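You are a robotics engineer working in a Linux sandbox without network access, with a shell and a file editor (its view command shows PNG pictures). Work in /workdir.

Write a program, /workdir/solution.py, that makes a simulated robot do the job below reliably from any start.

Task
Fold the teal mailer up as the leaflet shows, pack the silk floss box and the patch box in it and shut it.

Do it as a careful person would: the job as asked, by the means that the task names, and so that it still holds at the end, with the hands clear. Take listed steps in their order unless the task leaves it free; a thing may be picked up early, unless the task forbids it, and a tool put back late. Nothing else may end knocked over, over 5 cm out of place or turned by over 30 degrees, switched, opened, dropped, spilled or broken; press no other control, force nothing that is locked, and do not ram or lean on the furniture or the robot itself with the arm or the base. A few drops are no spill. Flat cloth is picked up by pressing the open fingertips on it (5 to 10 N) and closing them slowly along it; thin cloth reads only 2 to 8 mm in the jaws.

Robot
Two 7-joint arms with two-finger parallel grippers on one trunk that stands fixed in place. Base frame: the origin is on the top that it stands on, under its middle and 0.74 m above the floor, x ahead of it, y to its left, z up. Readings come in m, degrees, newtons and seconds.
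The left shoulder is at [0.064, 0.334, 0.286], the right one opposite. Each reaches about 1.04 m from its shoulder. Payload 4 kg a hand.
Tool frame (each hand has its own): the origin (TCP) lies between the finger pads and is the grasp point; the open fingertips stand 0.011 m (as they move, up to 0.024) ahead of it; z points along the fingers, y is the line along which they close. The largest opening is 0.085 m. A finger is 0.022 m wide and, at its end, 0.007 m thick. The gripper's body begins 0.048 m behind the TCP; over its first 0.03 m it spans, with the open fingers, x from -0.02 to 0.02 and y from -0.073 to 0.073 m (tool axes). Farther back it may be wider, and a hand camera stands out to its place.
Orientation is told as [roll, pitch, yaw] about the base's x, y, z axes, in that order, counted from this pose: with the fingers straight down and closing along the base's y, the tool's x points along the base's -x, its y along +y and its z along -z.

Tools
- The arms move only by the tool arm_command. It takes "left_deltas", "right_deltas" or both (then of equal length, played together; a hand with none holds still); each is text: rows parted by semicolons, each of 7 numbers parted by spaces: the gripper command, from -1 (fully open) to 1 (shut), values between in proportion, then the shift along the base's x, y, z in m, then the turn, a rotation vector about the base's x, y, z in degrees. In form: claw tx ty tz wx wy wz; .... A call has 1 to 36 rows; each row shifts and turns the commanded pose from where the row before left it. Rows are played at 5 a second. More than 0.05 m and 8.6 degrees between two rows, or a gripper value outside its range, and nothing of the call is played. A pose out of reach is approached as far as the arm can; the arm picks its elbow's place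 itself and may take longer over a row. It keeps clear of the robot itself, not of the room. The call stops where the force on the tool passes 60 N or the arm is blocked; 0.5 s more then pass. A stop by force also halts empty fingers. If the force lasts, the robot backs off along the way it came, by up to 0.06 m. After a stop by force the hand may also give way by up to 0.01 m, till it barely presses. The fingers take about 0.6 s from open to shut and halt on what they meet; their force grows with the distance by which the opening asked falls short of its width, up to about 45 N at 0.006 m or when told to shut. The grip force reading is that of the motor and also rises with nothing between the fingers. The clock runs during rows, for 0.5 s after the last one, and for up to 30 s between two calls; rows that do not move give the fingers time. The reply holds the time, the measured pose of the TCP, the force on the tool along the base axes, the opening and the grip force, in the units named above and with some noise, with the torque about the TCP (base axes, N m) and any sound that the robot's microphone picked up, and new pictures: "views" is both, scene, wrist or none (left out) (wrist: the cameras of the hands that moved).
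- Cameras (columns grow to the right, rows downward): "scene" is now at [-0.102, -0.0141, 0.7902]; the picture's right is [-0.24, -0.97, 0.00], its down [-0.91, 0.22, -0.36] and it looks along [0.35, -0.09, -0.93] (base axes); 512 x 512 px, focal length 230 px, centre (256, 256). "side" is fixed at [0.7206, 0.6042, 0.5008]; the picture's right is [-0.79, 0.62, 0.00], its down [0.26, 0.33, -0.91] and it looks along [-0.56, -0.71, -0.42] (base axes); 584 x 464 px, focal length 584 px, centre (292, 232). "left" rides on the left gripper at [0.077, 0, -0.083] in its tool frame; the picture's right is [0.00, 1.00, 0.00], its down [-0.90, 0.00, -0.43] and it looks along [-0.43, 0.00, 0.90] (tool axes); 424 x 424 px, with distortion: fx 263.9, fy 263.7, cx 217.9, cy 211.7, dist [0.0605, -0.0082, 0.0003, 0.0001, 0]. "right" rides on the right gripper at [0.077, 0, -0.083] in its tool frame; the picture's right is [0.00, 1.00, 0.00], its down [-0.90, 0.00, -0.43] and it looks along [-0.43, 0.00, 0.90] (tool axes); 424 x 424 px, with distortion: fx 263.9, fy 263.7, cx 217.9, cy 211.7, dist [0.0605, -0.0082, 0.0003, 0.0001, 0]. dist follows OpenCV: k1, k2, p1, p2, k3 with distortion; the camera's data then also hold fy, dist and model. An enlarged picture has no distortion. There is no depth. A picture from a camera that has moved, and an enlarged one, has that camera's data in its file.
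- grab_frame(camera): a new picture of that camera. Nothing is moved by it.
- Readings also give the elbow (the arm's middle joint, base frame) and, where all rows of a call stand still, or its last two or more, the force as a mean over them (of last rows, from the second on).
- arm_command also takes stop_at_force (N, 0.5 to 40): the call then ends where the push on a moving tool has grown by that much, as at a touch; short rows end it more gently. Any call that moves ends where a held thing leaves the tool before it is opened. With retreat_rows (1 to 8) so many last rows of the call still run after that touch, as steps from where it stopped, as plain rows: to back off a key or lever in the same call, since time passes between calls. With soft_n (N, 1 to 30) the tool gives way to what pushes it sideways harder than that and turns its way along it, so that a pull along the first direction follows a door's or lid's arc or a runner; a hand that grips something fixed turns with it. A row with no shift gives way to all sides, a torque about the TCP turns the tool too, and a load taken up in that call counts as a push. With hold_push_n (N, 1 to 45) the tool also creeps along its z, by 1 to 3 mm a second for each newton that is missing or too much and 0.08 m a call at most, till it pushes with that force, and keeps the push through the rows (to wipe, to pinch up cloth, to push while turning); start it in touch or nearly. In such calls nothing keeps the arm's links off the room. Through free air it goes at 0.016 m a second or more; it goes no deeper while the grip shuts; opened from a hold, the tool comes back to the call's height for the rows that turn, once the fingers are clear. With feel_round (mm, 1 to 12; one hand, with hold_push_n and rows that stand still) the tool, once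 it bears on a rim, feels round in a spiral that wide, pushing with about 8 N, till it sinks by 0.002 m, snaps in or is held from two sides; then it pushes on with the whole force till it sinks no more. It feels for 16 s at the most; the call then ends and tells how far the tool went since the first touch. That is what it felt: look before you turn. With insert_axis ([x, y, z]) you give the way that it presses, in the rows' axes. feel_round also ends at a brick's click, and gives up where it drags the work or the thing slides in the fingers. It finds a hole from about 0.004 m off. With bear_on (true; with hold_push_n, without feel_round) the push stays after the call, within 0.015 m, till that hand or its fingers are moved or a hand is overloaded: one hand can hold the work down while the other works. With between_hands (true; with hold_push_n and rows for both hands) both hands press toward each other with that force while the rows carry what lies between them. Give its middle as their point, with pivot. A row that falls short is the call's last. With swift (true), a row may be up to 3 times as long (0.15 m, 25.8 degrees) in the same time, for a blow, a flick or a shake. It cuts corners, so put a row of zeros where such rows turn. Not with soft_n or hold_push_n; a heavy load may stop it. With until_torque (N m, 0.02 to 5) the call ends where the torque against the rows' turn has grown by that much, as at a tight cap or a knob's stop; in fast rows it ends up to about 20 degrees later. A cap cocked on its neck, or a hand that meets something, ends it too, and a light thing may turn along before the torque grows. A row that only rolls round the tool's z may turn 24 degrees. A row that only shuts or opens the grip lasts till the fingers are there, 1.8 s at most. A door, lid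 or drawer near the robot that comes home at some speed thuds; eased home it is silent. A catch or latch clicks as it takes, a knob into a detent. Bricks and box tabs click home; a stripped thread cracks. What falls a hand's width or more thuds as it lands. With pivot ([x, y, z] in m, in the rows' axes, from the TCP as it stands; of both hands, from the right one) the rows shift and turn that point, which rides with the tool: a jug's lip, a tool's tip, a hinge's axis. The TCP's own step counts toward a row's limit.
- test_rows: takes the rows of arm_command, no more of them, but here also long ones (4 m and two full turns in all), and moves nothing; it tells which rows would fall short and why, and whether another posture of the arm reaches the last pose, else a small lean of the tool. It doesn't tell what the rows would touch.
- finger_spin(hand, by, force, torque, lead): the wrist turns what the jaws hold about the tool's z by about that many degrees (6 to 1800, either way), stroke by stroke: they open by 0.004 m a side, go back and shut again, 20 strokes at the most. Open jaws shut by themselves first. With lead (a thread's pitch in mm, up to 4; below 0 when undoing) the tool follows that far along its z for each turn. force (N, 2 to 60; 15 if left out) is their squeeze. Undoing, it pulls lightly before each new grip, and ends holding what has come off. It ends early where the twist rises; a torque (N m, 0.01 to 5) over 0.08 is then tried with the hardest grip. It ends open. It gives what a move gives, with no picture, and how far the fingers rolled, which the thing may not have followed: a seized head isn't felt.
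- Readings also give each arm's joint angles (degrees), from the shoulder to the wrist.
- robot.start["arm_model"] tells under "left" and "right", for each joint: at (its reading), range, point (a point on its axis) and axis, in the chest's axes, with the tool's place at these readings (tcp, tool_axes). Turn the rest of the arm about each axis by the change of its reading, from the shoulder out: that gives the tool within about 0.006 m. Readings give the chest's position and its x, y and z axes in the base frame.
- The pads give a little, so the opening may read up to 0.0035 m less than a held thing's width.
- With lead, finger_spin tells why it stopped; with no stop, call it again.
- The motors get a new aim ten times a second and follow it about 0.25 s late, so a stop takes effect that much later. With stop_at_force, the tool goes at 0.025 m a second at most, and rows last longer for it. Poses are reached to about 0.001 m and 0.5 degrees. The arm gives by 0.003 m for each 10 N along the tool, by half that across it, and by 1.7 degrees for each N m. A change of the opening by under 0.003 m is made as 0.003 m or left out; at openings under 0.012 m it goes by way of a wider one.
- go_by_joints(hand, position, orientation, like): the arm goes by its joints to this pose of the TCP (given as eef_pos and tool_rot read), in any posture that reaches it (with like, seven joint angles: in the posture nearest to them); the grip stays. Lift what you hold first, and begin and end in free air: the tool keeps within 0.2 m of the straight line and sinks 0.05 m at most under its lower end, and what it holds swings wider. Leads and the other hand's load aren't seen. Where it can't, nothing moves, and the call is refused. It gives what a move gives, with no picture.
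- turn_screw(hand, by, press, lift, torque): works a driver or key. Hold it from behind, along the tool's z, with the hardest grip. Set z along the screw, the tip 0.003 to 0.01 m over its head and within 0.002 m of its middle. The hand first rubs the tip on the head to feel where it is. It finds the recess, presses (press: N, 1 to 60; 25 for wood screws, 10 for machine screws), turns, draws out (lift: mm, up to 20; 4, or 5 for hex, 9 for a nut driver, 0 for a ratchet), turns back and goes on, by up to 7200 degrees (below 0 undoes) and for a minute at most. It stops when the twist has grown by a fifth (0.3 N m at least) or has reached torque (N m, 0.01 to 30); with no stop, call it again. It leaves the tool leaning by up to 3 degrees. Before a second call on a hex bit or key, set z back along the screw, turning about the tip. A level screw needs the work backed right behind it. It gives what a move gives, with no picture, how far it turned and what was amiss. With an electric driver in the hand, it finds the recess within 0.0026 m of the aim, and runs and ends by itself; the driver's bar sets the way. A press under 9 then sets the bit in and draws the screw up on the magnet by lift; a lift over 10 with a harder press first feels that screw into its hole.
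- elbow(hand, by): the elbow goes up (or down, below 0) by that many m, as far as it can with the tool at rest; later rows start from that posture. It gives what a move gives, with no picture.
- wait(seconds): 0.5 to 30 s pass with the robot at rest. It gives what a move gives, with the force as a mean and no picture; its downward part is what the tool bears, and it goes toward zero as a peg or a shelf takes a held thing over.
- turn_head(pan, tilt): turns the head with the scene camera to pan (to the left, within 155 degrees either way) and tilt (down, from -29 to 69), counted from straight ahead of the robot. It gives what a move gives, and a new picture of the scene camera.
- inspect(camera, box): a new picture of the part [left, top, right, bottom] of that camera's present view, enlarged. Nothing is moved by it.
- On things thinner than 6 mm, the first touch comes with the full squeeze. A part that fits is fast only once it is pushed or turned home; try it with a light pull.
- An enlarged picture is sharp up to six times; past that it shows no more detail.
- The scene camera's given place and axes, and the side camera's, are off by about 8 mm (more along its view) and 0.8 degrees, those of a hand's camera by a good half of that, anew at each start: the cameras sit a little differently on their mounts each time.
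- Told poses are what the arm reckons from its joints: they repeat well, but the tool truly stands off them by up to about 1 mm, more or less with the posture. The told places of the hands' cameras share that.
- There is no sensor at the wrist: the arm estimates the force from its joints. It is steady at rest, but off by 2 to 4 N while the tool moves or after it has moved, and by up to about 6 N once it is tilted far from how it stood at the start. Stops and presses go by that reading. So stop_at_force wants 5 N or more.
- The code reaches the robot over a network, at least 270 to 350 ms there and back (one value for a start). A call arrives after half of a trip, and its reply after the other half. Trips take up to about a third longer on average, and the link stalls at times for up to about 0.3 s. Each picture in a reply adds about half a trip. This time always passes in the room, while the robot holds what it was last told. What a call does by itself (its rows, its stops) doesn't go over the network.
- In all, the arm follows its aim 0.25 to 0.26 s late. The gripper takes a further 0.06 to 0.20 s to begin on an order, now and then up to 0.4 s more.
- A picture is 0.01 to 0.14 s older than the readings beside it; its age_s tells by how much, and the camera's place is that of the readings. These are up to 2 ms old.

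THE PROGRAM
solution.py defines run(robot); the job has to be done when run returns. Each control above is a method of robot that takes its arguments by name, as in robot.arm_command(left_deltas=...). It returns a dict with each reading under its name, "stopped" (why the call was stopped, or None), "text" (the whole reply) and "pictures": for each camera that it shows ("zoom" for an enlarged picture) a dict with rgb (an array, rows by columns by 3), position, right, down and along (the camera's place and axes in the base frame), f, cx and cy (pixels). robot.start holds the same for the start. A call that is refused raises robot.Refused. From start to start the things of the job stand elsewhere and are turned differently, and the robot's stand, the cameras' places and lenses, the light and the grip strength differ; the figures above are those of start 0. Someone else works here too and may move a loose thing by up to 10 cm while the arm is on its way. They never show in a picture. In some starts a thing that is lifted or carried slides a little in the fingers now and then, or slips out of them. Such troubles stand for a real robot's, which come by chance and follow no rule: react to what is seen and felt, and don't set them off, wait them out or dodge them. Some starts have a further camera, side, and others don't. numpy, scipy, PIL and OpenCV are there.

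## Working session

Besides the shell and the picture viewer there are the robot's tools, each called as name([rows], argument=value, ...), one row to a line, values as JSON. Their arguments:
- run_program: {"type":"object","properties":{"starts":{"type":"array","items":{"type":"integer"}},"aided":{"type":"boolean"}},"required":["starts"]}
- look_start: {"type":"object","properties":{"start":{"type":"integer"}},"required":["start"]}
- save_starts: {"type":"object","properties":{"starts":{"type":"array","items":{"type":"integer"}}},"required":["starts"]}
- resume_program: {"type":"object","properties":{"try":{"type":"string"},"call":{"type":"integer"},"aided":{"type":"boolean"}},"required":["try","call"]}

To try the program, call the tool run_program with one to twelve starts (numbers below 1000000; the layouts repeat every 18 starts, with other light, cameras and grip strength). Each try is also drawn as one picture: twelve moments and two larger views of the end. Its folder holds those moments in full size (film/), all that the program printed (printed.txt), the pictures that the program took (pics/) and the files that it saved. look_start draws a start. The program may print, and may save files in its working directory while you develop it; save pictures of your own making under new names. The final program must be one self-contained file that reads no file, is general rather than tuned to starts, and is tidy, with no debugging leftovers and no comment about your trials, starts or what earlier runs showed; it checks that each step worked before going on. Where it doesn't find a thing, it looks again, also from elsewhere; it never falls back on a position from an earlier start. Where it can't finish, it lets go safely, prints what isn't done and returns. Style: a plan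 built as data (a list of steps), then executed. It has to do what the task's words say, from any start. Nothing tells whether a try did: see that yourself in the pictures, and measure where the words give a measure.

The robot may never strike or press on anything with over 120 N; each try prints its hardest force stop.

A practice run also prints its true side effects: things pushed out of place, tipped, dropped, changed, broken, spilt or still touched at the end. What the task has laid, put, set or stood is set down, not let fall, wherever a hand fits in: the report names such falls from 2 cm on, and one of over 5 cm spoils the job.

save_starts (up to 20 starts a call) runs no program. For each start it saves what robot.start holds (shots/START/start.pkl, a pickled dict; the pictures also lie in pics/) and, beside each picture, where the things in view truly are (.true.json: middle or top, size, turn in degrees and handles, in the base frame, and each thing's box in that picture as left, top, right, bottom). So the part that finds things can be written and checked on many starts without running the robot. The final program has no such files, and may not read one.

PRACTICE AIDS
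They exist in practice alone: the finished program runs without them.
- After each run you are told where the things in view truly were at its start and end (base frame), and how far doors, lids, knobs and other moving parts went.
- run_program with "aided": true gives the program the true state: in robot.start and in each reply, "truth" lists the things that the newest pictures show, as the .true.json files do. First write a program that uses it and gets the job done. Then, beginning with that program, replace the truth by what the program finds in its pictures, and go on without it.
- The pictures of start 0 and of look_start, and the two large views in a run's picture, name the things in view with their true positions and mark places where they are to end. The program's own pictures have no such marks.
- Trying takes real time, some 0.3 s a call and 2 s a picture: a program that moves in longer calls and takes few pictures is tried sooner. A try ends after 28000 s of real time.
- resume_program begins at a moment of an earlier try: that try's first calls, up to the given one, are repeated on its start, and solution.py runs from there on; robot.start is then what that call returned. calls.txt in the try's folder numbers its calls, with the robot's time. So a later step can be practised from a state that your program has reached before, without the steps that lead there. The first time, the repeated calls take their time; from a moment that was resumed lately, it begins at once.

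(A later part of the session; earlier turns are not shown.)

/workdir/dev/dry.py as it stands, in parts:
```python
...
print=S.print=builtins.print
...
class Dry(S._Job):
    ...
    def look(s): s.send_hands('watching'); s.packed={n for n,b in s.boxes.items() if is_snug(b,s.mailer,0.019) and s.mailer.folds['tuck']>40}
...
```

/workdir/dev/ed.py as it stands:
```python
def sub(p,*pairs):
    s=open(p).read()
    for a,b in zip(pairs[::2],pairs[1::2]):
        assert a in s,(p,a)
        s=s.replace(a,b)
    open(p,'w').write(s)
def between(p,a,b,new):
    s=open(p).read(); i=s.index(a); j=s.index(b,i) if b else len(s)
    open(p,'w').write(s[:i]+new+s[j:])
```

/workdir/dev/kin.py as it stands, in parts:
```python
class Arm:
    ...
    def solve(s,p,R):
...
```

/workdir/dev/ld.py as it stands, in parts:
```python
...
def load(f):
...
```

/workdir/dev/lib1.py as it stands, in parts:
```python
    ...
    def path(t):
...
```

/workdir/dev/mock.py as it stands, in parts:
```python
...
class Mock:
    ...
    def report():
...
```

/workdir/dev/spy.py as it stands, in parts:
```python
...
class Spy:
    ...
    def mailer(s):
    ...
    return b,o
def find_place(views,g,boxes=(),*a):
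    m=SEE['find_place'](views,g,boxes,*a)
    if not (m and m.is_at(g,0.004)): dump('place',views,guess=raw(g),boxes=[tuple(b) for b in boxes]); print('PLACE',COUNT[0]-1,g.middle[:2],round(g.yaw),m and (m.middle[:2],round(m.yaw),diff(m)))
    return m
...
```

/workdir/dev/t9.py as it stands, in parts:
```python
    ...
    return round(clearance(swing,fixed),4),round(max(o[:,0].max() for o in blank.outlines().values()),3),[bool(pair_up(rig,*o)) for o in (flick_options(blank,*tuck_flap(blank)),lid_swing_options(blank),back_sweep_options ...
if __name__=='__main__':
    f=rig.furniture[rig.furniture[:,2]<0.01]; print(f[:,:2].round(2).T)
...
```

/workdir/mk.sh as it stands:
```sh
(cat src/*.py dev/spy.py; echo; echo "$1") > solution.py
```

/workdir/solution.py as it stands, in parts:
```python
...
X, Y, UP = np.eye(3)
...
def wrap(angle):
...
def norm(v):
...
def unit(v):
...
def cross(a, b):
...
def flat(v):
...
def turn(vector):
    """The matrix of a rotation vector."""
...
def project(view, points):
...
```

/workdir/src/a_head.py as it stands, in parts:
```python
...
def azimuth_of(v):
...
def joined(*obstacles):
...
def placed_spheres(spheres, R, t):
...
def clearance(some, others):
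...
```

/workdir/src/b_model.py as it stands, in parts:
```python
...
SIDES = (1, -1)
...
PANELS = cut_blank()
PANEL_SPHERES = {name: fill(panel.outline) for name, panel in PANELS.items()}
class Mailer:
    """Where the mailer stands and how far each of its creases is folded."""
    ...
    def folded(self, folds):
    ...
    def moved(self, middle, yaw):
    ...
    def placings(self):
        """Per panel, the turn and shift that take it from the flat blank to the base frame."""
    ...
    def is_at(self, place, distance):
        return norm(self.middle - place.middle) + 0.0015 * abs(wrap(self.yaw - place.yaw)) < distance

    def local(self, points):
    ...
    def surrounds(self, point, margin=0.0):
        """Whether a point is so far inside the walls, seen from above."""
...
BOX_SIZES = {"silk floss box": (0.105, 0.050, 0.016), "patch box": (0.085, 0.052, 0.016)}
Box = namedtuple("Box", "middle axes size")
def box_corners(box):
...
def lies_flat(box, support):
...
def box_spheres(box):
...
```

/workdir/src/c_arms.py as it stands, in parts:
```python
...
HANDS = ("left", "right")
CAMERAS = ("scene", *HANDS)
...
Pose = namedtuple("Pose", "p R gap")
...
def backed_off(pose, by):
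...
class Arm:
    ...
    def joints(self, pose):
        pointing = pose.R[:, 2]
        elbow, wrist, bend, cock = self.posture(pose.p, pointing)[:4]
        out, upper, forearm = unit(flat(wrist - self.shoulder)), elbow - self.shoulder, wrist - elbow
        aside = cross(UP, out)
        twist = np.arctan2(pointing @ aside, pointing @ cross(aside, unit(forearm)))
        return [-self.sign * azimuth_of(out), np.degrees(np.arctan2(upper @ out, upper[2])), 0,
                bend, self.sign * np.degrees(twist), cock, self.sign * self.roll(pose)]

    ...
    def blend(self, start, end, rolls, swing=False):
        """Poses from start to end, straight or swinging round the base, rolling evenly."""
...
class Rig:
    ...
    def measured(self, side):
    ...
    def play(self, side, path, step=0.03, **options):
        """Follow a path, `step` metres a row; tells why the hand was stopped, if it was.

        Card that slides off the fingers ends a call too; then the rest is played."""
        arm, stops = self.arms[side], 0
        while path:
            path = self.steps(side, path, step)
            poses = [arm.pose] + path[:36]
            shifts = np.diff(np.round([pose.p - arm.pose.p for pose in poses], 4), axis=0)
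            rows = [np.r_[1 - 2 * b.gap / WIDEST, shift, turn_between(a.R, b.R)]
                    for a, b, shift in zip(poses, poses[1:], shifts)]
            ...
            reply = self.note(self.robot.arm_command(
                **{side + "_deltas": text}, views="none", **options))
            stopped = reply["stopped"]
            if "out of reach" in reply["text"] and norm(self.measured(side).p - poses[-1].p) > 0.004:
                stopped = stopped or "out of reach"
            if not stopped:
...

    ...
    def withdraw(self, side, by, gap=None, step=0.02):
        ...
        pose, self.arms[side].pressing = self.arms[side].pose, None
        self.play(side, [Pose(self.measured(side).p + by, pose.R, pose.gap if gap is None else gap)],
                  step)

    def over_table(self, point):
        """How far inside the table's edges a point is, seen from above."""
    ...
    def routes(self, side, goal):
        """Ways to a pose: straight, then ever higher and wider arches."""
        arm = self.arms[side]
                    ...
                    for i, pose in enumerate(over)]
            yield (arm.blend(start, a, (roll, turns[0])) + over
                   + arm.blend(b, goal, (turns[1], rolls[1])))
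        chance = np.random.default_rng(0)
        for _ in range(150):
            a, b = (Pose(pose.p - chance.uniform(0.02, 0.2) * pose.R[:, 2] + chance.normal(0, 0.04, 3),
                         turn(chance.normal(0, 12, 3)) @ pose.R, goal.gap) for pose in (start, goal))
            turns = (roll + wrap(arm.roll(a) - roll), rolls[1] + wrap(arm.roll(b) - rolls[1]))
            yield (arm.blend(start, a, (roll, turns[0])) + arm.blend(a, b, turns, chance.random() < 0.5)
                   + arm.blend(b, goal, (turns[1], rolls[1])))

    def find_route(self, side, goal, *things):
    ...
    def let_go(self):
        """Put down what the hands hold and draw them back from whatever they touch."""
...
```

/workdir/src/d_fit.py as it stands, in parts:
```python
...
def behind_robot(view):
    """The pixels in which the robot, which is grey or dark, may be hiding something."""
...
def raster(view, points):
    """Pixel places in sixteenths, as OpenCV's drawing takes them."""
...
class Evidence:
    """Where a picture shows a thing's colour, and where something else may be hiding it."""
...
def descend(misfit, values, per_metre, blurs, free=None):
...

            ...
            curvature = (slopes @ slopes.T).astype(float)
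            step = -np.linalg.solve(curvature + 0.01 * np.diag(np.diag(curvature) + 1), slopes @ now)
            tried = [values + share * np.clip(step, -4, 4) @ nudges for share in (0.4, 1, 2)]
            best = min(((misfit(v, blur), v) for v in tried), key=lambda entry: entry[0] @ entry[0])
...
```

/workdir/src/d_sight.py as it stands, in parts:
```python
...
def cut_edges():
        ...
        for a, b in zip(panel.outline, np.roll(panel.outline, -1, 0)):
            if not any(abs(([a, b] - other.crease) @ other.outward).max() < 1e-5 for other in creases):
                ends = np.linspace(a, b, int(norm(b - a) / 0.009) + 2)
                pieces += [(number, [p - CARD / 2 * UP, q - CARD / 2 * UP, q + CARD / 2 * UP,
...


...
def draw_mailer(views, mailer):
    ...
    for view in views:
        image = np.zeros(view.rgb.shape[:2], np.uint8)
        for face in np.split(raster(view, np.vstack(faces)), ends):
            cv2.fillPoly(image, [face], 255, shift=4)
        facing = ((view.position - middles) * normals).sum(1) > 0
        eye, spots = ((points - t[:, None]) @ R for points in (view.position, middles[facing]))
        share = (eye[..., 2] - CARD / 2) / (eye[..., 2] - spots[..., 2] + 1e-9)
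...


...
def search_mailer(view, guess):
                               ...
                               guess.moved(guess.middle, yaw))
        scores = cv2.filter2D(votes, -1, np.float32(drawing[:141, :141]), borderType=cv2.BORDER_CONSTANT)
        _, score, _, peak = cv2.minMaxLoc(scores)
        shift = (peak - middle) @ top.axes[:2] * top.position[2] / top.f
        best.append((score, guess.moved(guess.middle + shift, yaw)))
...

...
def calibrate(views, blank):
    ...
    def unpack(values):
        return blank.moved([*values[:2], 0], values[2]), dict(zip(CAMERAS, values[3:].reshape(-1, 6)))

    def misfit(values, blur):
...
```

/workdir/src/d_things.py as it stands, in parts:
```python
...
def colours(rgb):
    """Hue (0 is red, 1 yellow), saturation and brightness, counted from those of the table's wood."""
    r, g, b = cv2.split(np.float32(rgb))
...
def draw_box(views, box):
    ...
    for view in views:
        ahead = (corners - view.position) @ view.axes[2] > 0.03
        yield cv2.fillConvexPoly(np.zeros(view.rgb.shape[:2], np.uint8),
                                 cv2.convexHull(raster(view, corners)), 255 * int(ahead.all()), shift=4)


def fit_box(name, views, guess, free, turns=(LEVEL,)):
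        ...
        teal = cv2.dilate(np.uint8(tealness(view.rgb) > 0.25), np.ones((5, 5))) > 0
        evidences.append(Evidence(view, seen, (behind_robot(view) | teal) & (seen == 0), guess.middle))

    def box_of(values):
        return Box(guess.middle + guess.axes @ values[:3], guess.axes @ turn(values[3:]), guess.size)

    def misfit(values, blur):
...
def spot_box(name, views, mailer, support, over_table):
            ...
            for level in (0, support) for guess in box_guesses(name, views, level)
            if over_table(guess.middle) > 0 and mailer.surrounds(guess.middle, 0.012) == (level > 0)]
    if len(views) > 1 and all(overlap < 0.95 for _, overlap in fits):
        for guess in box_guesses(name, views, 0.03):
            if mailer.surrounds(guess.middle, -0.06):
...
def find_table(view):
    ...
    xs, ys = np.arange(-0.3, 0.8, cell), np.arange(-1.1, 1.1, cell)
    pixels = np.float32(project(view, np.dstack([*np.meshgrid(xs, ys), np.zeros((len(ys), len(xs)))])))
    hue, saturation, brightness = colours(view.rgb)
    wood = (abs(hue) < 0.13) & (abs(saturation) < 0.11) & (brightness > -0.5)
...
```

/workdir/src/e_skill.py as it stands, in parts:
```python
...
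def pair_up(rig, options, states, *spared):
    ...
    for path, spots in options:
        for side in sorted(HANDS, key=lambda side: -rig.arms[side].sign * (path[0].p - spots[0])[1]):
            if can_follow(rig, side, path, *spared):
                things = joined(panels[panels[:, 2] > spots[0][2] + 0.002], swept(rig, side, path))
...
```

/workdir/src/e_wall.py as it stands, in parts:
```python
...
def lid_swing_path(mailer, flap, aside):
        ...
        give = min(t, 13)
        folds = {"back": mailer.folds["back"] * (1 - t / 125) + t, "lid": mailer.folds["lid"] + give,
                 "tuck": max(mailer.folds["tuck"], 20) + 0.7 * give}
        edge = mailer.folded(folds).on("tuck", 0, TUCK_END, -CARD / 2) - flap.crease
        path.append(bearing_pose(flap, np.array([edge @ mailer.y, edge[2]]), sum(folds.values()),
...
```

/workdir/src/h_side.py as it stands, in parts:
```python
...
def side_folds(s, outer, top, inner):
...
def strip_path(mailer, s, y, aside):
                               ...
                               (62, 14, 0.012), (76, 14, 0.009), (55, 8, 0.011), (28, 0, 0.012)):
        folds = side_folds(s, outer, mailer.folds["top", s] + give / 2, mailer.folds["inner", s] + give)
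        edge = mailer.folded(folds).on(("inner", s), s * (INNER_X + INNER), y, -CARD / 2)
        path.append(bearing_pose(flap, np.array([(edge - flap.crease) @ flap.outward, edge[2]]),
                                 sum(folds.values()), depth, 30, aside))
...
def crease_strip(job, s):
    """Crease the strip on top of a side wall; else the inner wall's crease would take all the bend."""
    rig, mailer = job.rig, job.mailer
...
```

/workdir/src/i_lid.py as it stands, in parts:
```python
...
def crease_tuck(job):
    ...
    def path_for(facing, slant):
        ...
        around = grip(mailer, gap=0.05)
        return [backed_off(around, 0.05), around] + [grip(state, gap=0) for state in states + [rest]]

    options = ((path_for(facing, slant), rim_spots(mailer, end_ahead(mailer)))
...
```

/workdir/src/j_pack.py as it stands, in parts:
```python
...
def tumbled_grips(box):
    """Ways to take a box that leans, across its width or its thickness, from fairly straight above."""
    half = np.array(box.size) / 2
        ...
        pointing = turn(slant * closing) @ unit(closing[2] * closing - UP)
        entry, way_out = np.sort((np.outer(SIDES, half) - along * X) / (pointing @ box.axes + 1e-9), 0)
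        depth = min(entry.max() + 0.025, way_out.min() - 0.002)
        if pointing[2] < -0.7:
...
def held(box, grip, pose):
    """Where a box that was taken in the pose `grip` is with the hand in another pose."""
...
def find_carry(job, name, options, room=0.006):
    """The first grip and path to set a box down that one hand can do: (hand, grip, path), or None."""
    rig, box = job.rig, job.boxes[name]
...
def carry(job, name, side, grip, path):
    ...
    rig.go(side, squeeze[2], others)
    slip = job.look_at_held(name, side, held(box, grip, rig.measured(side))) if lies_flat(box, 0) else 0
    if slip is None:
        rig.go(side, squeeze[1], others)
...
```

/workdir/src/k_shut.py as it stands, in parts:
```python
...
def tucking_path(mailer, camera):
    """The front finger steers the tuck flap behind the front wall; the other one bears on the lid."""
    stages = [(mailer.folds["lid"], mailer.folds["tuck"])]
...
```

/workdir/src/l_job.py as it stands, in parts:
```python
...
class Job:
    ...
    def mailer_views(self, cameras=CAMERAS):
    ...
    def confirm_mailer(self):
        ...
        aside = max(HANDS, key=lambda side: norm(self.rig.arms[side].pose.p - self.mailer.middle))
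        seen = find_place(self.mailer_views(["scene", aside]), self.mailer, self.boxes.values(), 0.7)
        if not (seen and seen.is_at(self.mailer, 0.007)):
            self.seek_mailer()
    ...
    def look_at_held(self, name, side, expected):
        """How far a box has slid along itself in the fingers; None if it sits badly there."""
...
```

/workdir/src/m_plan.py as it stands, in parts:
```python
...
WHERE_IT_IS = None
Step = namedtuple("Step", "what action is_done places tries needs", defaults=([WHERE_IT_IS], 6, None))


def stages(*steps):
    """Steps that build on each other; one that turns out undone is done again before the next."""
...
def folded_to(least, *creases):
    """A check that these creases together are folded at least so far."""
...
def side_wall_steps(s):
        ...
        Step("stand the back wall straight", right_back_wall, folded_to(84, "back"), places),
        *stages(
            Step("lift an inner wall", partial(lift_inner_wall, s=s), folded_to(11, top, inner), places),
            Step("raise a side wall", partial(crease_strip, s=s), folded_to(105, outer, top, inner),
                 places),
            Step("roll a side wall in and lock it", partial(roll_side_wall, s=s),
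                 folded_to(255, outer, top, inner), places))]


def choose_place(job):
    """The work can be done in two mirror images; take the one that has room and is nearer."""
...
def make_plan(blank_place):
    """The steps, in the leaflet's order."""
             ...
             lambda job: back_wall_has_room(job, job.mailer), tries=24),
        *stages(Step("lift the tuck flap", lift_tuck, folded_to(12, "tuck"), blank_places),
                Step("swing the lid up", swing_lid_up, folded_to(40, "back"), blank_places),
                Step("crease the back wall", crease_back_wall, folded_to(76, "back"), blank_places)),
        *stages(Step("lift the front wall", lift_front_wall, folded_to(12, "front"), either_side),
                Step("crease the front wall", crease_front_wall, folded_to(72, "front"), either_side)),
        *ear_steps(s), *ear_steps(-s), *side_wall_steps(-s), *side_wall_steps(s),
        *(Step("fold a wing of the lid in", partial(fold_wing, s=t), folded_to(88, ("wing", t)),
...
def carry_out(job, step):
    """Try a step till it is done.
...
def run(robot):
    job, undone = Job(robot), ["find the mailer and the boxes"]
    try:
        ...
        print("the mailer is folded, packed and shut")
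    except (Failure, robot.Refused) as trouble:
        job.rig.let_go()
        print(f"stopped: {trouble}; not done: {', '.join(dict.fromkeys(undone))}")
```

View /workdir/runs/102_start109/film.png

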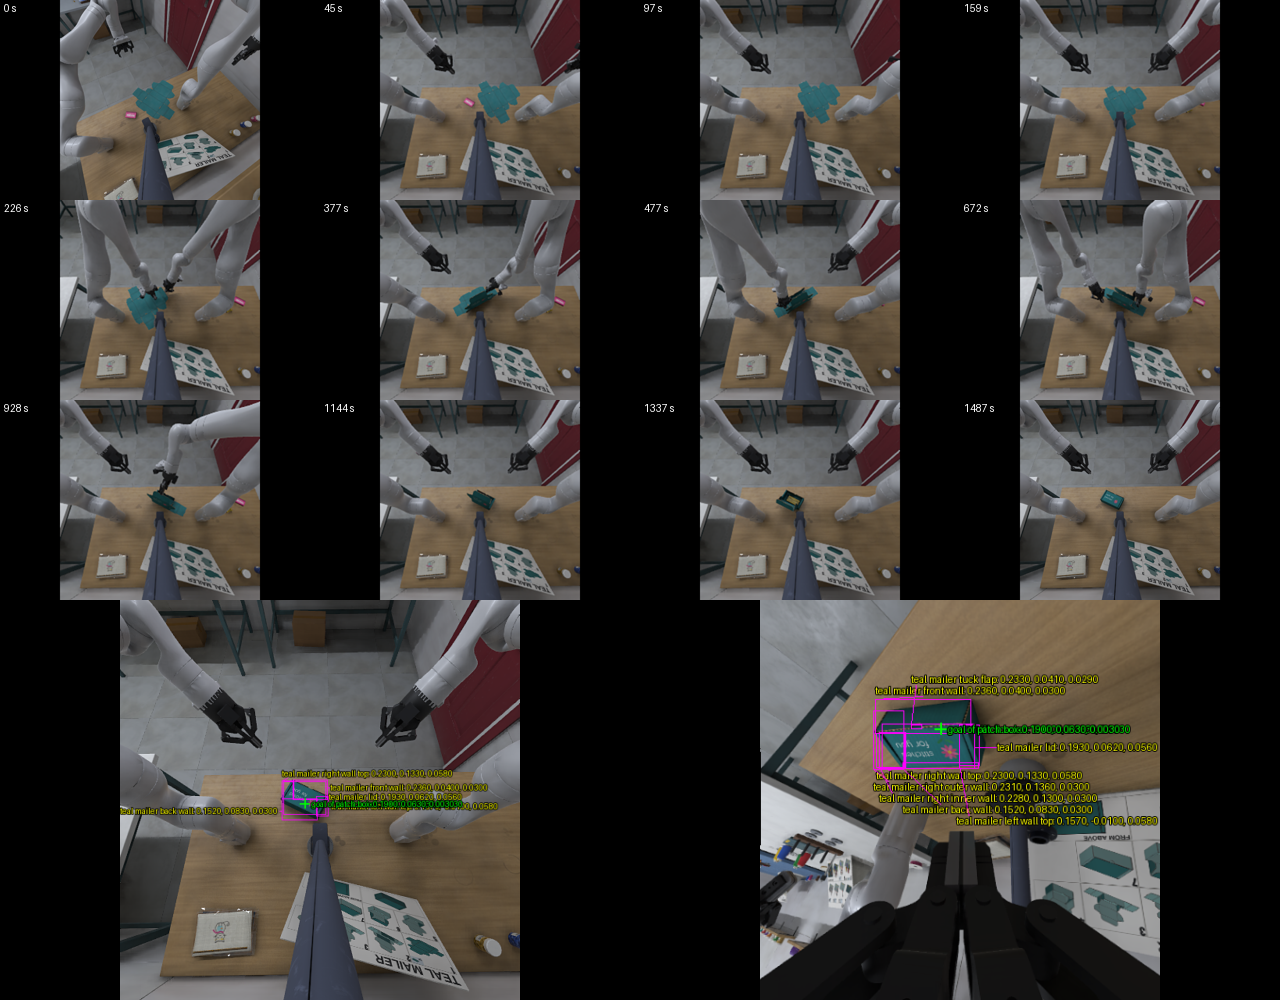

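```bash
cd /workdir; cp solution.py old/final_102.py; ls runs/102_start109 runs/102_start109/film; cat runs/102_start109/printed.txt; tail -3 runs/102_start109/calls.txt
```

```text
runs/102_start109:
calls.txt
film
film.png
pics
printed.txt
solution.py

runs/102_start109/film:
00_0s.png
01_45s.png
02_97s.png
03_159s.png
04_226s.png
05_377s.png
06_477s.png
07_672s.png
08_928s.png
09_1144s.png
10_1337s.png
11_1487s.png
trouble with the step 'pack the silk floss box': the right hand was stopped: stopped in row 22 (right hand): the held thing left the tool; the commanded pose is now the measured one
trouble with the step 'pack the patch box': the patch box is not in the hand
the mailer is folded, packed and shut
569 1485.5 s inspect
570 1486.0 s inspect
571 1486.5 s inspect
```

```bash
cd /workdir; for f in $(grep -l "trouble with the step 'pack" runs/08[78]*/log.txt runs/096*/log.txt); do echo "--- $f"; grep -A4 -B2 "trouble with the step 'pack" $f | grep -v ELBOW | cut -c1-170 | grep -v "done:"; done; grep -n "" runs/102_start109/calls.txt | sed -n 470,571p | awk '{printf "%s %s %s; ", $1,$2,$4}' | cut -c1-100
```

```text
--- runs/087_start8/log.txt
box patch box left [ 0.02 -0.21 -0.98] [ 0.07  0.14 -0.99] [0.1845 0.0491 0.0303]
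   ! 583 ['heard: thud', 'stopped in row 29 (left hand): the held thing left the tool; the commanded pose is now the measured one']
trouble with the step 'pack the patch box': the left hand was stopped: stopped in row 29 (left hand): the held thing left the tool; the commanded pose is now the measured
   box 56 p 3 (array([0.272, 0.238, 0.008]), (array([0.9, 0.1, 0. ]), np.float64(-0.3), 0))
== pack the patch box 589
   box 57 p 1 (array([0.272, 0.237, 0.008]), (array([ 1. , -0.6,  0. ]), np.float64(-0.4), 0))
--- runs/088_start34/log.txt
   box 47 p 1 (array([0.206, 0.371, 0.008]), (array([ 1.9,  1.8, -0. ]), np.float64(-0.4), 0))
box patch box right [-0.04  0.2  -0.98] [-0.07 -0.14 -0.99] [0.1978 0.0738 0.0303]
trouble with the step 'pack the patch box': the patch box is not in the hand
   UNTWIST right [  1.  -3.  44. 108.   2.  74.  43.] [-45.  -1.   0. 107.   0.  74.  45.] [-38.  -1.   7. 107.   0.  74.  45.] [-0.0011  0.0006 -0.0001] [-0.3 -0.   0.1]
   box 49 p 3 (array([0.192, 0.335, 0.008]), (array([-2. ,  0.5,  0. ]), np.float64(0.3), 0))
== pack the patch box 556
--- runs/088_start35/log.txt
box patch box right [ 0.05  0.53 -0.85] [-0.3   0.43 -0.85] [0.2083 0.1494 0.0113]
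   ! 530 ['stopped in row 11 (right hand): the held thing left the tool; the commanded pose is now the measured one']
trouble with the step 'pack the patch box': the right hand was stopped: stopped in row 11 (right hand): the held thing left the tool; the commanded pose is now the measur
   fits patch box []
   box 47 p 3 None
   box 48 p 3 (array([ 0.328, -0.387,  0.008]), (array([-1.7, -0.3,  0. ]), np.float64(-1.7), 0))
--
box patch box left [ 0.06 -0.2  -0.98] [ 0.08 -0.13 -0.99] [ 0.1809 -0.0469  0.0303]
   ! 547 ['heard: thud', 'stopped in row 8 (left hand): the held thing left the tool; the commanded pose is now the measured one']
trouble with the step 'pack the patch box': the left hand was stopped: stopped in row 8 (left hand): the held thing left the tool; the commanded pose is now the measured 
   box 51 p 3 (array([ 0.262, -0.196,  0.008]), (array([-2.1,  0.2,  0. ]), np.float64(0.1), 0))
== pack the patch box 555
--- runs/096_start37/log.txt
   ! 556 ['heard: thud', 'stopped in row 5 (right hand): the held thing left the tool; the commanded pose is now the measured one']
trouble with the step 'pack the patch box': the right hand was stopped: stopped in row 5 (right hand): the held thing left the tool; the commanded pose is now the measure
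   box 48 p 3 (array([ 0.199, -0.124,  0.008]), (array([-0.3, -1.1,  0. ]), np.float64(-0.7), 0))
== pack the patch box 561
--- runs/096_start43/log.txt
   box 47 p 1 (array([ 0.114, -0.581,  0.008]), (array([0.3, 1.3, 0. ]), np.float64(-0.3), 0))
box patch box right [-0.01  0.21 -0.98] [ 0.08 -0.13 -0.99] [ 0.1808 -0.0464  0.0303]
trouble with the step 'pack the patch box': the patch box is not in the hand
   box 49 p 3 (array([ 0.133, -0.56 ,  0.008]), (array([0.6, 1.8, 0. ]), np.float64(0.5), 0))
== pack the patch box 570
   box 50 p 1 (array([ 0.133, -0.561,  0.008]), (array([0.6, 1.2, 0. ]), np.float64(0.0), 0))
470:470 1226.2 arm_command; 471:471 1227.8 arm_command; 472:472 1231.7 arm_command; 473:473 1233.2 e
```

```bash
cd /workdir; python3 - <<'E'
import sys; sys.path.insert(0,'dev')
from ed import *
sub('src/b_model.py','''        return norm(self.middle - place.middle) + 0.0015 * abs(wrap(self.yaw - place.yaw)) < distance
''','''        spin = abs(wrap(self.yaw - place.yaw))
        return norm(self.middle - place.middle) + 0.0015 * spin < distance
''')
sub('src/c_arms.py','''        out, upper, forearm = unit(flat(wrist - self.shoulder)), elbow - self.shoulder, wrist - elbow
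        aside = cross(UP, out)
        twist = np.arctan2(pointing @ aside, pointing @ cross(aside, unit(forearm)))
''','''        out, upper = unit(flat(wrist - self.shoulder)), elbow - self.shoulder
        aside = cross(UP, out)
        twist = np.arctan2(pointing @ aside, pointing @ cross(aside, unit(wrist - elbow)))
''','''            stopped = reply["stopped"]
            if "out of reach" in reply["text"] and norm(self.measured(side).p - poses[-1].p) > 0.004:
''','''            stopped, short = reply["stopped"], norm(self.measured(side).p - poses[-1].p)
            if "out of reach" in reply["text"] and short > 0.004:
''','''        self.play(side, [Pose(self.measured(side).p + by, pose.R, pose.gap if gap is None else gap)],
                  step)
''','''        goal = Pose(self.measured(side).p + by, pose.R, pose.gap if gap is None else gap)
        self.play(side, [goal], step)
''','''            a, b = (Pose(pose.p - chance.uniform(0.02, 0.2) * pose.R[:, 2] + chance.normal(0, 0.04, 3),
                         turn(chance.normal(0, 12, 3)) @ pose.R, goal.gap) for pose in (start, goal))
''','''            a, b = (Pose(backed_off(pose, chance.uniform(0.02, 0.2)).p + chance.normal(0, 0.04, 3),
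                         turn(chance.normal(0, 12, 3)) @ pose.R, goal.gap)
                    for pose in (start, goal))
''','''            yield (arm.blend(start, a, (roll, turns[0])) + arm.blend(a, b, turns, chance.random() < 0.5)
                   + arm.blend(b, goal, (turns[1], rolls[1])))
''','''            yield (arm.blend(start, a, (roll, turns[0]))
                   + arm.blend(a, b, turns, swing=chance.random() < 0.5)
                   + arm.blend(b, goal, (turns[1], rolls[1])))
''','''        """Ways to a pose: straight, then ever higher and wider arches."""''','''        """Ways to a pose: straight, then ever higher and wider arches, then random detours."""''')
sub('src/d_fit.py','''            step = -np.linalg.solve(curvature + 0.01 * np.diag(np.diag(curvature) + 1), slopes @ now)
''','''            damping = 0.01 * np.diag(np.diag(curvature) + 1)
            step = -np.linalg.solve(curvature + damping, slopes @ now)
''')
sub('src/d_sight.py','''            if not any(abs(([a, b] - other.crease) @ other.outward).max() < 1e-5 for other in creases):
''','''            if all(abs(([a, b] - other.crease) @ other.outward).max() > 1e-5 for other in creases):
''','''        scores = cv2.filter2D(votes, -1, np.float32(drawing[:141, :141]), borderType=cv2.BORDER_CONSTANT)
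''','''        scores = cv2.filter2D(votes, -1, np.float32(drawing[:141, :141]),
                              borderType=cv2.BORDER_CONSTANT)
''','''        return blank.moved([*values[:2], 0], values[2]), dict(zip(CAMERAS, values[3:].reshape(-1, 6)))
''','''        return (blank.moved([*values[:2], 0], values[2]),
                dict(zip(CAMERAS, values[3:].reshape(-1, 6))))
''')
sub('src/d_things.py','''"""Hue (0 is red, 1 yellow), saturation and brightness, counted from those of the table's wood."""''','''"""Hue (red to yellow is 1), saturation and brightness, counted from those of the table."""''',
'''        ahead = (corners - view.position) @ view.axes[2] > 0.03
        yield cv2.fillConvexPoly(np.zeros(view.rgb.shape[:2], np.uint8),
                                 cv2.convexHull(raster(view, corners)), 255 * int(ahead.all()), shift=4)
''','''        image = np.zeros(view.rgb.shape[:2], np.uint8)
        if ((corners - view.position) @ view.axes[2]).min() > 0.03:
            cv2.fillConvexPoly(image, cv2.convexHull(raster(view, corners)), 255, shift=4)
        yield image
''','''        evidences.append(Evidence(view, seen, (behind_robot(view) | teal) & (seen == 0), guess.middle))
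''','''        hidden = (behind_robot(view) | teal) & (seen == 0)
        evidences.append(Evidence(view, seen, hidden, guess.middle))
''','''        return Box(guess.middle + guess.axes @ values[:3], guess.axes @ turn(values[3:]), guess.size)
''','''        return guess._replace(middle=guess.middle + guess.axes @ values[:3],
                              axes=guess.axes @ turn(values[3:]))
''','''            if over_table(guess.middle) > 0 and mailer.surrounds(guess.middle, 0.012) == (level > 0)]
''','''            if over_table(guess.middle) > 0
            and mailer.surrounds(guess.middle, 0.012) == (level > 0)]
''','''    pixels = np.float32(project(view, np.dstack([*np.meshgrid(xs, ys), np.zeros((len(ys), len(xs)))])))
''','''    grid = np.dstack([*np.meshgrid(xs, ys), np.zeros((len(ys), len(xs)))])
    pixels = np.float32(project(view, grid))
''')
sub('src/e_skill.py','''        for side in sorted(HANDS, key=lambda side: -rig.arms[side].sign * (path[0].p - spots[0])[1]):
''','''        work_is_on_left = path[0].p[1] >= spots[0][1]
        for side in HANDS if work_is_on_left else reversed(HANDS):
''')
sub('src/e_wall.py','''        folds = {"back": mailer.folds["back"] * (1 - t / 125) + t, "lid": mailer.folds["lid"] + give,
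                 "tuck"''','''        folds = {"back": mailer.folds["back"] * (1 - t / 125) + t,
                 "lid": mailer.folds["lid"] + give,
                 "tuck"''')
sub('src/h_side.py','''        folds = side_folds(s, outer, mailer.folds["top", s] + give / 2, mailer.folds["inner", s] + give)
''','''        folds = side_folds(s, outer, mailer.folds["top", s] + give / 2,
                           mailer.folds["inner", s] + give)
''',"else the inner wall's crease would take all the bend.","else the inner wall's crease takes all the bend.")
sub('src/i_lid.py','''        return [backed_off(around, 0.05), around] + [grip(state, gap=0) for state in states + [rest]]
''','''        return [backed_off(around, 0.05), around,
                *(grip(state, gap=0) for state in states + [rest])]
''')
sub('src/j_pack.py','across its width or its thickness, from fairly straight above.','across its width or its thickness, from above.',
'''        entry, way_out = np.sort((np.outer(SIDES, half) - along * X) / (pointing @ box.axes + 1e-9), 0)
''','''        faces = np.outer(SIDES, half) - along * X
        entry, way_out = np.sort(faces / (pointing @ box.axes + 1e-9), axis=0)
''','The first grip and path to set a box down that one hand can do: (hand, grip, path), or None.','The first way to take a box and set it down that a hand can do: (hand, grip, path) or None.',
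'''    slip = job.look_at_held(name, side, held(box, grip, rig.measured(side))) if lies_flat(box, 0) else 0
''','''    expected = held(box, grip, rig.measured(side))
    slip = job.look_at_held(name, side, expected) if lies_flat(box, 0) else 0
''')
sub('src/k_shut.py','The front finger steers the tuck flap behind the front wall; the other one bears on the lid.','One finger steers the tuck flap behind the front wall; the other one bears on the lid.')
sub('src/l_job.py','''        seen = find_place(self.mailer_views(["scene", aside]), self.mailer, self.boxes.values(), 0.7)
''','''        views = self.mailer_views(["scene", aside])
        seen = find_place(views, self.mailer, self.boxes.values(), least=0.7)
''')
sub('dev/spy.py',"def find_place(views,g,boxes=(),*a):","def find_place(views,g,boxes=(),*a,**k):","SEE['find_place'](views,g,boxes,*a)","SEE['find_place'](views,g,boxes,*a,**k)")
sub('src/m_plan.py','''Step = namedtuple("Step", "what action is_done places tries needs", defaults=([WHERE_IT_IS], 6, None))
''','''Step = namedtuple("Step", "what action is_done places tries needs",
                  defaults=([WHERE_IT_IS], 6, None))
''','''            Step("lift an inner wall", partial(lift_inner_wall, s=s), folded_to(11, top, inner), places),
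            Step("raise a side wall", partial(crease_strip, s=s), folded_to(105, outer, top, inner),
                 places),
''','''            Step("lift an inner wall", partial(lift_inner_wall, s=s),
                 folded_to(11, top, inner), places),
            Step("raise a side wall", partial(crease_strip, s=s),
                 folded_to(105, outer, top, inner), places),
''','''        *stages(Step("lift the tuck flap", lift_tuck, folded_to(12, "tuck"), blank_places),
                Step("swing the lid up", swing_lid_up, folded_to(40, "back"), blank_places),
                Step("crease the back wall", crease_back_wall, folded_to(76, "back"), blank_places)),
        *stages(Step("lift the front wall", lift_front_wall, folded_to(12, "front"), either_side),
                Step("crease the front wall", crease_front_wall, folded_to(72, "front"), either_side)),
''','''        *stages(
            Step("lift the tuck flap", lift_tuck, folded_to(12, "tuck"), blank_places),
            Step("swing the lid up", swing_lid_up, folded_to(40, "back"), blank_places),
            Step("crease the back wall", crease_back_wall, folded_to(76, "back"), blank_places)),
        *stages(
            Step("lift the front wall", lift_front_wall, folded_to(12, "front"), either_side),
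            Step("crease the front wall", crease_front_wall, folded_to(72, "front"), either_side)),
''')
E
sh final.sh; awk 'length>100{print FILENAME":"FNR": "$0}' solution.py; sh mk.sh ""; time sh dev/all.sh 0 3
```

```text
unused ['run']
2362 lines; over 100: 1 max 101
['            print(f"trouble with the step \'{step.what}\': {trouble}")', '        print("the mailer is folded, packed and shut")', '        print(f"stopped: {trouble}; not done: {\', \'.join(dict.fromkeys(undone))}")']
solution.py:1882:     """The first way to take a box and set it down that a hand can do: (hand, grip, path) or None."""
--- 0 pushes 4 draws 6 last: == shut the lid 303
--- 3 pushes 5 draws 7 last: == shut the lid 314
trouble with the step 'raise a side wall': the hands cannot both reach the mailer
real	0m40.288s
user	1m14.744s
sys	0m0.660s
```

```bash
cd /workdir; python3 - <<'E'
import sys; sys.path.insert(0,'dev')
from ed import *
sub('src/j_pack.py','The first way to take a box and set it down that a hand can do: (hand, grip, path) or None.','The first of the options that a hand can do: (hand, grip, path to set the box down), or None.')
sub('src/j_pack.py','The first of the options that a hand can do: (hand, grip, path to set the box down), or None.','The first option that a hand can do: (hand, grip, path that sets the box down), or None.')
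sub('src/m_plan.py','''["find the mailer and the boxes"]''','''["find the mailer and the boxes", "fold, pack and shut the mailer"]''','''    except (Failure, robot.Refused) as trouble:
        job.rig.let_go()
        print(f"stopped''','''    except Exception as trouble:
        job.rig.let_go()
        print(f"stopped''')
E
sh mk.sh ""; cat dev/dry.py; python3 - <<'E'
import json,glob
for n in range(18):
    T={}
    for f in glob.glob('shots/%d/**/*.true.json'%n,recursive=True):
        d=json.load(open(f)); d=d if isinstance(d,list) else d.get('things') or list(d.values())[0]
        for t in d: T[t['name']]=t
    print(n,*[(k[:5],T[k]['centre'][:2],T[k]['yaw']) for k in ('teal mailer','silk floss box','patch box','mailer leaflet') if k in T])
E
```

```text
import sys,time; sys.path.insert(0,'.'); sys.path.insert(0,'dev')
import solution as S, builtins
from solution import *
print=S.print=builtins.print
from mock import Mock,audit
Mock.elbow=lambda s,**k: dict(s.r)
Rig.follow=lambda s,side,route: s.move(side,route,0.048)
Mock.wait=lambda s,seconds: dict(s.r)
class Dry(S._Job):
    def __init__(s,n,mailer=None):
        s.m=Mock(n); s.robot=S.SPY[0]=Spy(s.m); s.rig=Rig(s.robot); s.unsure=set(); s.packed=set(); s.note_table(view_of('scene',s.m.start['pictures']['scene'],joined(POST[POST[:,2]<0.5],*(a.spheres(a.pose) for a in s.rig.arms.values())))); s.mailer=mailer or s.robot.mailer(); s.report=audit(s,s.m,vars(S))
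        s.boxes={n:true_box(n,99) for n in BOX_SIZES if true_box(n,99)}
    def look(s): s.send_hands('watching'); s.packed={n for n,b in s.boxes.items() if is_snug(b,s.mailer,0.019) and s.mailer.folds['tuck']>40}
    def look_at_held(s,*a): return 0.0
    def confirm_mailer(s): pass
    def look_closely(s,name,side): s.m.width=s.boxes[name].size[1]-0.001
S.dbg=lambda *a:None
def dry(n=9,first=None,last=None,s=None,mailer=None,setup=None):
    job=Dry(n,mailer)
    if setup: setup(job)
    job.look()
    for step in make_plan(BLANK_PLACES[s<0] if s else choose_place(job))[first:last]:
        t=time.time(); carry_out(job,step); job.m.width=0; print('   %.1fs'%(time.time()-t),job.report())
    return job
0 ('teal ', [0.137, -0.084], 110.0) ('silk ', [0.19, -0.372], -155.0) ('patch', [0.172, 0.259], 173.0)
1 ('teal ', [0.194, -0.116], -154.0) ('silk ', [0.138, -0.557], 18.0) ('patch', [0.18, 0.09], 57.0)
2 ('teal ', [0.136, -0.022], 114.0) ('silk ', [0.161, -0.281], 93.0) ('patch', [0.183, 0.352], 81.0)
3 ('teal ', [0.117, -0.149], 155.0) ('silk ', [0.142, 0.108], 77.0) ('patch', [0.143, -0.681], -105.0) ('maile', [0.485, -0.28], -90.0)
4 ('teal ', [0.166, -0.089], 97.0) ('silk ', [0.177, -0.412], -105.0) ('patch', [0.168, 0.343], -126.0)
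5 ('teal ', [0.117, 0.184], 10.0) ('silk ', [0.107, 0.622], 160.0) ('patch', [0.063, -0.111], 91.0) ('maile', [0.489, 0.185], -88.0)
6 ('teal ', [0.176, 0.178], 133.0) ('silk ', [0.122, -0.128], -51.0) ('patch', [0.21, 0.39], -179.0)
7 ('teal ', [0.111, -0.161], 72.0) ('silk ', [0.073, 0.225], 5.0) ('patch', [0.114, -0.582], -88.0) ('maile', [0.507, -0.281], -88.0)
8 ('teal ', [0.138, 0.092], -77.0) ('silk ', [0.177, 0.37], -110.0) ('patch', [0.093, -0.195], -135.0) ('maile', [0.47, 0.185], -76.0)
9 ('teal ', [0.107, 0.148], -175.0) ('silk ', [0.166, -0.272], -117.0) ('patch', [0.184, 0.39], -107.0)
10 ('teal ', [0.195, -0.258], 112.0) ('silk ', [0.138, -0.595], 169.0) ('patch', [0.246, -0.01], 79.0)
11 ('teal ', [0.154, 0.148], 73.0) ('silk ', [0.248, -0.195], -2.0) ('patch', [0.047, 0.554], 35.0)
12 ('teal ', [0.161, -0.068], -121.0) ('silk ', [0.189, 0.223], -108.0) ('patch', [0.171, -0.306], -159.0) ('maile', [0.521, -0.097], -93.0)
13 ('teal ', [0.154, 0.119], 139.0) ('silk ', [0.139, -0.146], -159.0) ('patch', [0.197, 0.439], -103.0)
14 ('teal ', [0.204, 0.042], -176.0) ('silk ', [0.192, 0.253], -159.0) ('patch', [0.035, -0.21], -172.0) ('maile', [0.511, -0.187], -88.0)
15 ('teal ', [0.146, -0.089], 171.0) ('silk ', [0.091, 0.117], -119.0) ('patch', [0.07, -0.55], 1.0) ('maile', [0.453, -0.246], -109.0)
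16 ('teal ', [0.129, 0.148], 144.0) ('silk ', [0.131, -0.163], 113.0) ('patch', [0.204, 0.369], -79.0)
17 ('teal ', [0.073, -0.18], -93.0) ('silk ', [0.26, 0.014], 13.0) ('patch', [0.196, -0.396], 70.0) ('maile', [0.521, -0.078], -89.0)
```

```bash
cd /workdir; cat dev/mock.py; cat > dev/rnd.py <<'E'
from dry import *
import io,contextlib
def case(seed):
    r=np.random.default_rng(seed); n=int(r.integers(18)); job=Dry(n); rig=job.rig
    fixed=joined(*(np.c_[[flat(a.shoulder)],[0.05]] for a in rig.arms.values()),np.array([[0,0,0,0.052]]))
    feet=rig.furniture[rig.furniture[:,2]<0.01]
    while True:
        m=Mailer([r.uniform(0.06,0.22),r.uniform(-0.27,0.27),0],r.uniform(-180,180))
        cloud=joined(*(placed_spheres(PANEL_SPHERES[k],*m.placings[k]) for k in PANELS))
        if clearance(cloud,joined(fixed,feet))>-0.004 and cloud[:,0].min()>-0.08 and cloud[:,0].max()<0.385 and min(rig.over_table(p) for p in cloud[::20])>-0.06: break
    sides=r.permutation([1,-1]); boxes={}
    for (name,size),s in zip(BOX_SIZES.items(),sides):
        for i in range(5000):
            b=Box(np.array([r.uniform(0.03,0.27),m.middle[1]+(s if i<3000 else -s)*r.uniform(0.19,0.55),0.008]),turn(r.uniform(-180,180)*UP),size)
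            if clearance(box_spheres(b),joined(cloud,fixed,*map(box_spheres,boxes.values())))>0.008 and min(rig.over_table(p) for p in box_corners(b))>0.005: break
        boxes[name]=b
    job.mailer,job.boxes=m,boxes
    return n,job
def go(seed,verbose=False):
    n,job=case(seed); out=io.StringIO(); t=time.time()
    head='%d lay %d mailer %s %.0f boxes %s'%(seed,n,job.mailer.middle[:2].round(2),job.mailer.yaw,[(*b.middle[:2].round(2).tolist(),round(azimuth_of(b.axes[:,0]))) for b in job.boxes.values()])
    with contextlib.redirect_stdout(sys.stdout if verbose else out):
        try:
            job.look(); place=choose_place(job); plan=make_plan(place)
            for step in plan[:3]: carry_out(job,step); job.m.width=0
            rep=job.report()
            job.mailer=plan[-1].places[0].folded(LEANED)
            for step in plan[-3:-1]: carry_out(job,step); job.m.width=0
            res='ok'
        except Failure as e: res='FAILED %s'%e; rep=None
    L=out.getvalue().split('\n')
    odd=[l[:130] for l in L if l.startswith(('trouble','slide'))]
    print(head,res,'pushes',sum(l.startswith('PUSH') for l in L),'carries',sum(l.startswith('box') for l in L),rep,job.report(),'%.0fs'%(time.time()-t),*['\n     '+l for l in odd[:4]],flush=True)
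_slide=S.slide
def slide(job,name,side,path):
    _slide(job,name,side,path); b=job.boxes[name]; job.boxes[name]=b._replace(middle=b.middle+0.9*flat(path[-1].p-path[-2].p))
S.slide=slide
if __name__=='__main__':
    if len(sys.argv)==2: go(int(sys.argv[1]),True)
    else:
        for seed in range(*map(int,sys.argv[1:])): go(seed)
E
export OMP_NUM_THREADS=1 OPENBLAS_NUM_THREADS=1; (timeout 500 python3 dev/rnd.py 0 60 2 > v/rnd0.txt 2>&1 & timeout 500 python3 dev/rnd.py 1 60 2 > v/rnd1.txt 2>&1; wait); cat v/rnd0.txt v/rnd1.txt | grep -c " ok "; cat v/rnd0.txt v/rnd1.txt | head -5 | cut -c1-330;  cat v/rnd0.txt v/rnd1.txt | grep -v " ok " | cut -c1-200 | head -40
```

```text
import pickle,glob,json,numpy as np
from scipy.spatial.transform import Rotation as Rot
class Mock:
    class Refused(Exception): pass
    def __init__(s,n):
        s.start=pickle.load(open(f'/workdir/shots/{n}/start.pkl','rb')); T={}
        for f in glob.glob(f'/workdir/shots/{n}/pics/*.true.json'):
            for t in json.load(open(f))['things']: T[t['name']]=t
        s.Refused=Mock.Refused; s.start['truth']=list(T.values()); s.r=dict(s.start); s.r['text']=''; s.r['truth']=[]; s.hook=None
    def arm_command(s,views=None,**k):
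        for h in('left','right'):
            if h+'_deltas' not in k: continue
            a=np.array([[float(v) for v in r.split()] for r in k[h+'_deltas'].split(';')])
            assert len(a)<=36 and np.linalg.norm(a[:,1:4],axis=1).max()<=0.05 and np.linalg.norm(a[:,4:],axis=1).max()<=8.6 and abs(a[:,0]).max()<=1
            for r in a:
                s.r[h+'_eef_pos']=s.r[h+'_eef_pos']+r[1:4]; s.r[h+'_finger_gap']=(1-r[0])*0.0425 if not (0.008>getattr(s,'width',0)-(1-r[0])*0.0425>0) else s.width
                s.r[h+'_tool_rot']=(Rot.from_rotvec(r[4:],degrees=True)*Rot.from_euler('xyz',s.r[h+'_tool_rot'],degrees=True)).as_euler('xyz',degrees=True)
                if s.hook: s.hook(h)
            s.r['time']+=0.2*len(a)+0.85
        return dict(s.r)
    def inspect(s,**k): return dict(s.r)
    def grab_frame(s,**k): return dict(s.r)
def audit(job,m,G):
    rig=job.rig; worst={'slack':(99,),'room':(99,)}
    def pose(h): return G['Pose'](np.array(m.r[h+'_eef_pos']),Rot.from_euler('xyz',m.r[h+'_tool_rot'],degrees=True).as_matrix()@G['POINTING_DOWN'],m.r[h+'_finger_gap'])
    def hook(h):
        a=rig.arms[h]; p=pose(h); j=list(m.r[h+'_joint angles']); j[6]=a.sign*a.roll(p); m.r[h+'_joint angles']=j
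        worst['slack']=min(worst['slack'],(round(a.slack(p),1),h,job.robot.n,tuple(p.p.round(3).tolist())))
        worst['room']=min(worst['room'],(round(float(a.room(p,rig.obstacles(h))),3),h,job.robot.n,tuple(p.p.round(3).tolist())))
    m.hook=hook
    def report():
        r=str(worst).replace('np.float64',''); worst.update(slack=(99,),room=(99,)); return r
    return report
60
0 lay 15 mailer [0.18 0.1 ] 56 boxes [(0.2, 0.37, -128), (0.21, -0.34, -25)] ok pushes 3 carries 4 {'slack': ((2.2), 'right', 4, (0.204, -0.332, 0.028)), 'room': (-0.001, 'right', 9, (0.174, -0.557, 0.029))} {'slack': ((6.8), 'left', 30, (0.22, 0.394, 0.029)), 'room': (-0.0, 'left', 35, (0.232, 0.164, 0.029))} 6s
2 lay 15 mailer [ 0.15 -0.19] -24 boxes [(0.19, -0.53, 48), (0.26, 0.25, -39)] ok pushes 4 carries 3 {'slack': ((4.4), 'right', 22, (0.162, -0.021, 0.023)), 'room': (-0.001, 'right', 9, (0.191, -0.689, 0.026))} {'slack': ((7.1), 'right', 34, (0.171, -0.553, 0.028)), 'room': (0.004, 'right', 40, (0.177, -0.039, 0.046))} 23s
4 lay 13 mailer [ 0.13 -0.07] -119 boxes [(0.08, 0.46, 138), (0.25, -0.46, 115)] ok pushes 3 carries 3 {'slack': ((3.0), 'right', 10, (0.204, -0.051, 0.023)), 'room': (0.007, 'left', 0, (0.442, 0.564, 0.316))} {'slack': ((2.6), 'left', 33, (0.202, 0.082, 0.046)), 'room': (-0.001, 'left', 23, (0.224, -0.133, 0.029))} 9s
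6 lay 8 mailer [0.22 0.18] 103 boxes [(0.13, 0.59, -136), (0.07, -0.19, 93)] ok pushes 8 carries 4 {'slack': ((2.1), 'left', 21, (0.122, 0.396, 0.027)), 'room': (-0.001, 'right', 9, (0.202, -0.479, 0.029))} {'slack': ((2.6), 'left', 64, (0.202, 0.082, 0.046)), 'room': (-0.001, 'right', 73, (0.193, -0.16, 0.029))} 12s
8 lay 12 mailer [0.18 0.2 ] -161 boxes [(0.26, -0.25, 176), (0.06, 0.52, 1)] ok pushes 1 carries 4 {'slack': ((2.9), 'right', 3, (0.239, -0.25, 0.028)), 'room': (-0.015, 'left', 1, (0.453, 0.046, 0.256))} {'slack': ((5.2), 'left', 33, (0.084, 0.524, 0.028)), 'room': (-0.001, 'left', 38, (0.225, -0.16, 0.029))} 4s
     slide right [-0.37  0.37 -0.85] [ 0.3 -0.8 -0.5] [ 0.0888 -0.428   0.0226] [ 0.1388 -0.428   0.008 ]
     slide left [-0.53  0.   -0.85] [ 0.7  0.6 -0.4] [0.1364 0.3943 0.0241] [0.1833 0.4114 0.008 ]
```

```bash
cd /workdir; mkdir -p /tmp/r && cp -r dev solution.py /tmp/r/ && ln -sfn /workdir/shots /tmp/r/shots && cd /tmp/r && export OMP_NUM_THREADS=1 OPENBLAS_NUM_THREADS=1 && (nohup nice -n 15 python3 dev/rnd.py 60 260 1 > /workdir/v/rnd2.txt 2>&1 &) ; sleep 1; echo started
```

```text
started
```

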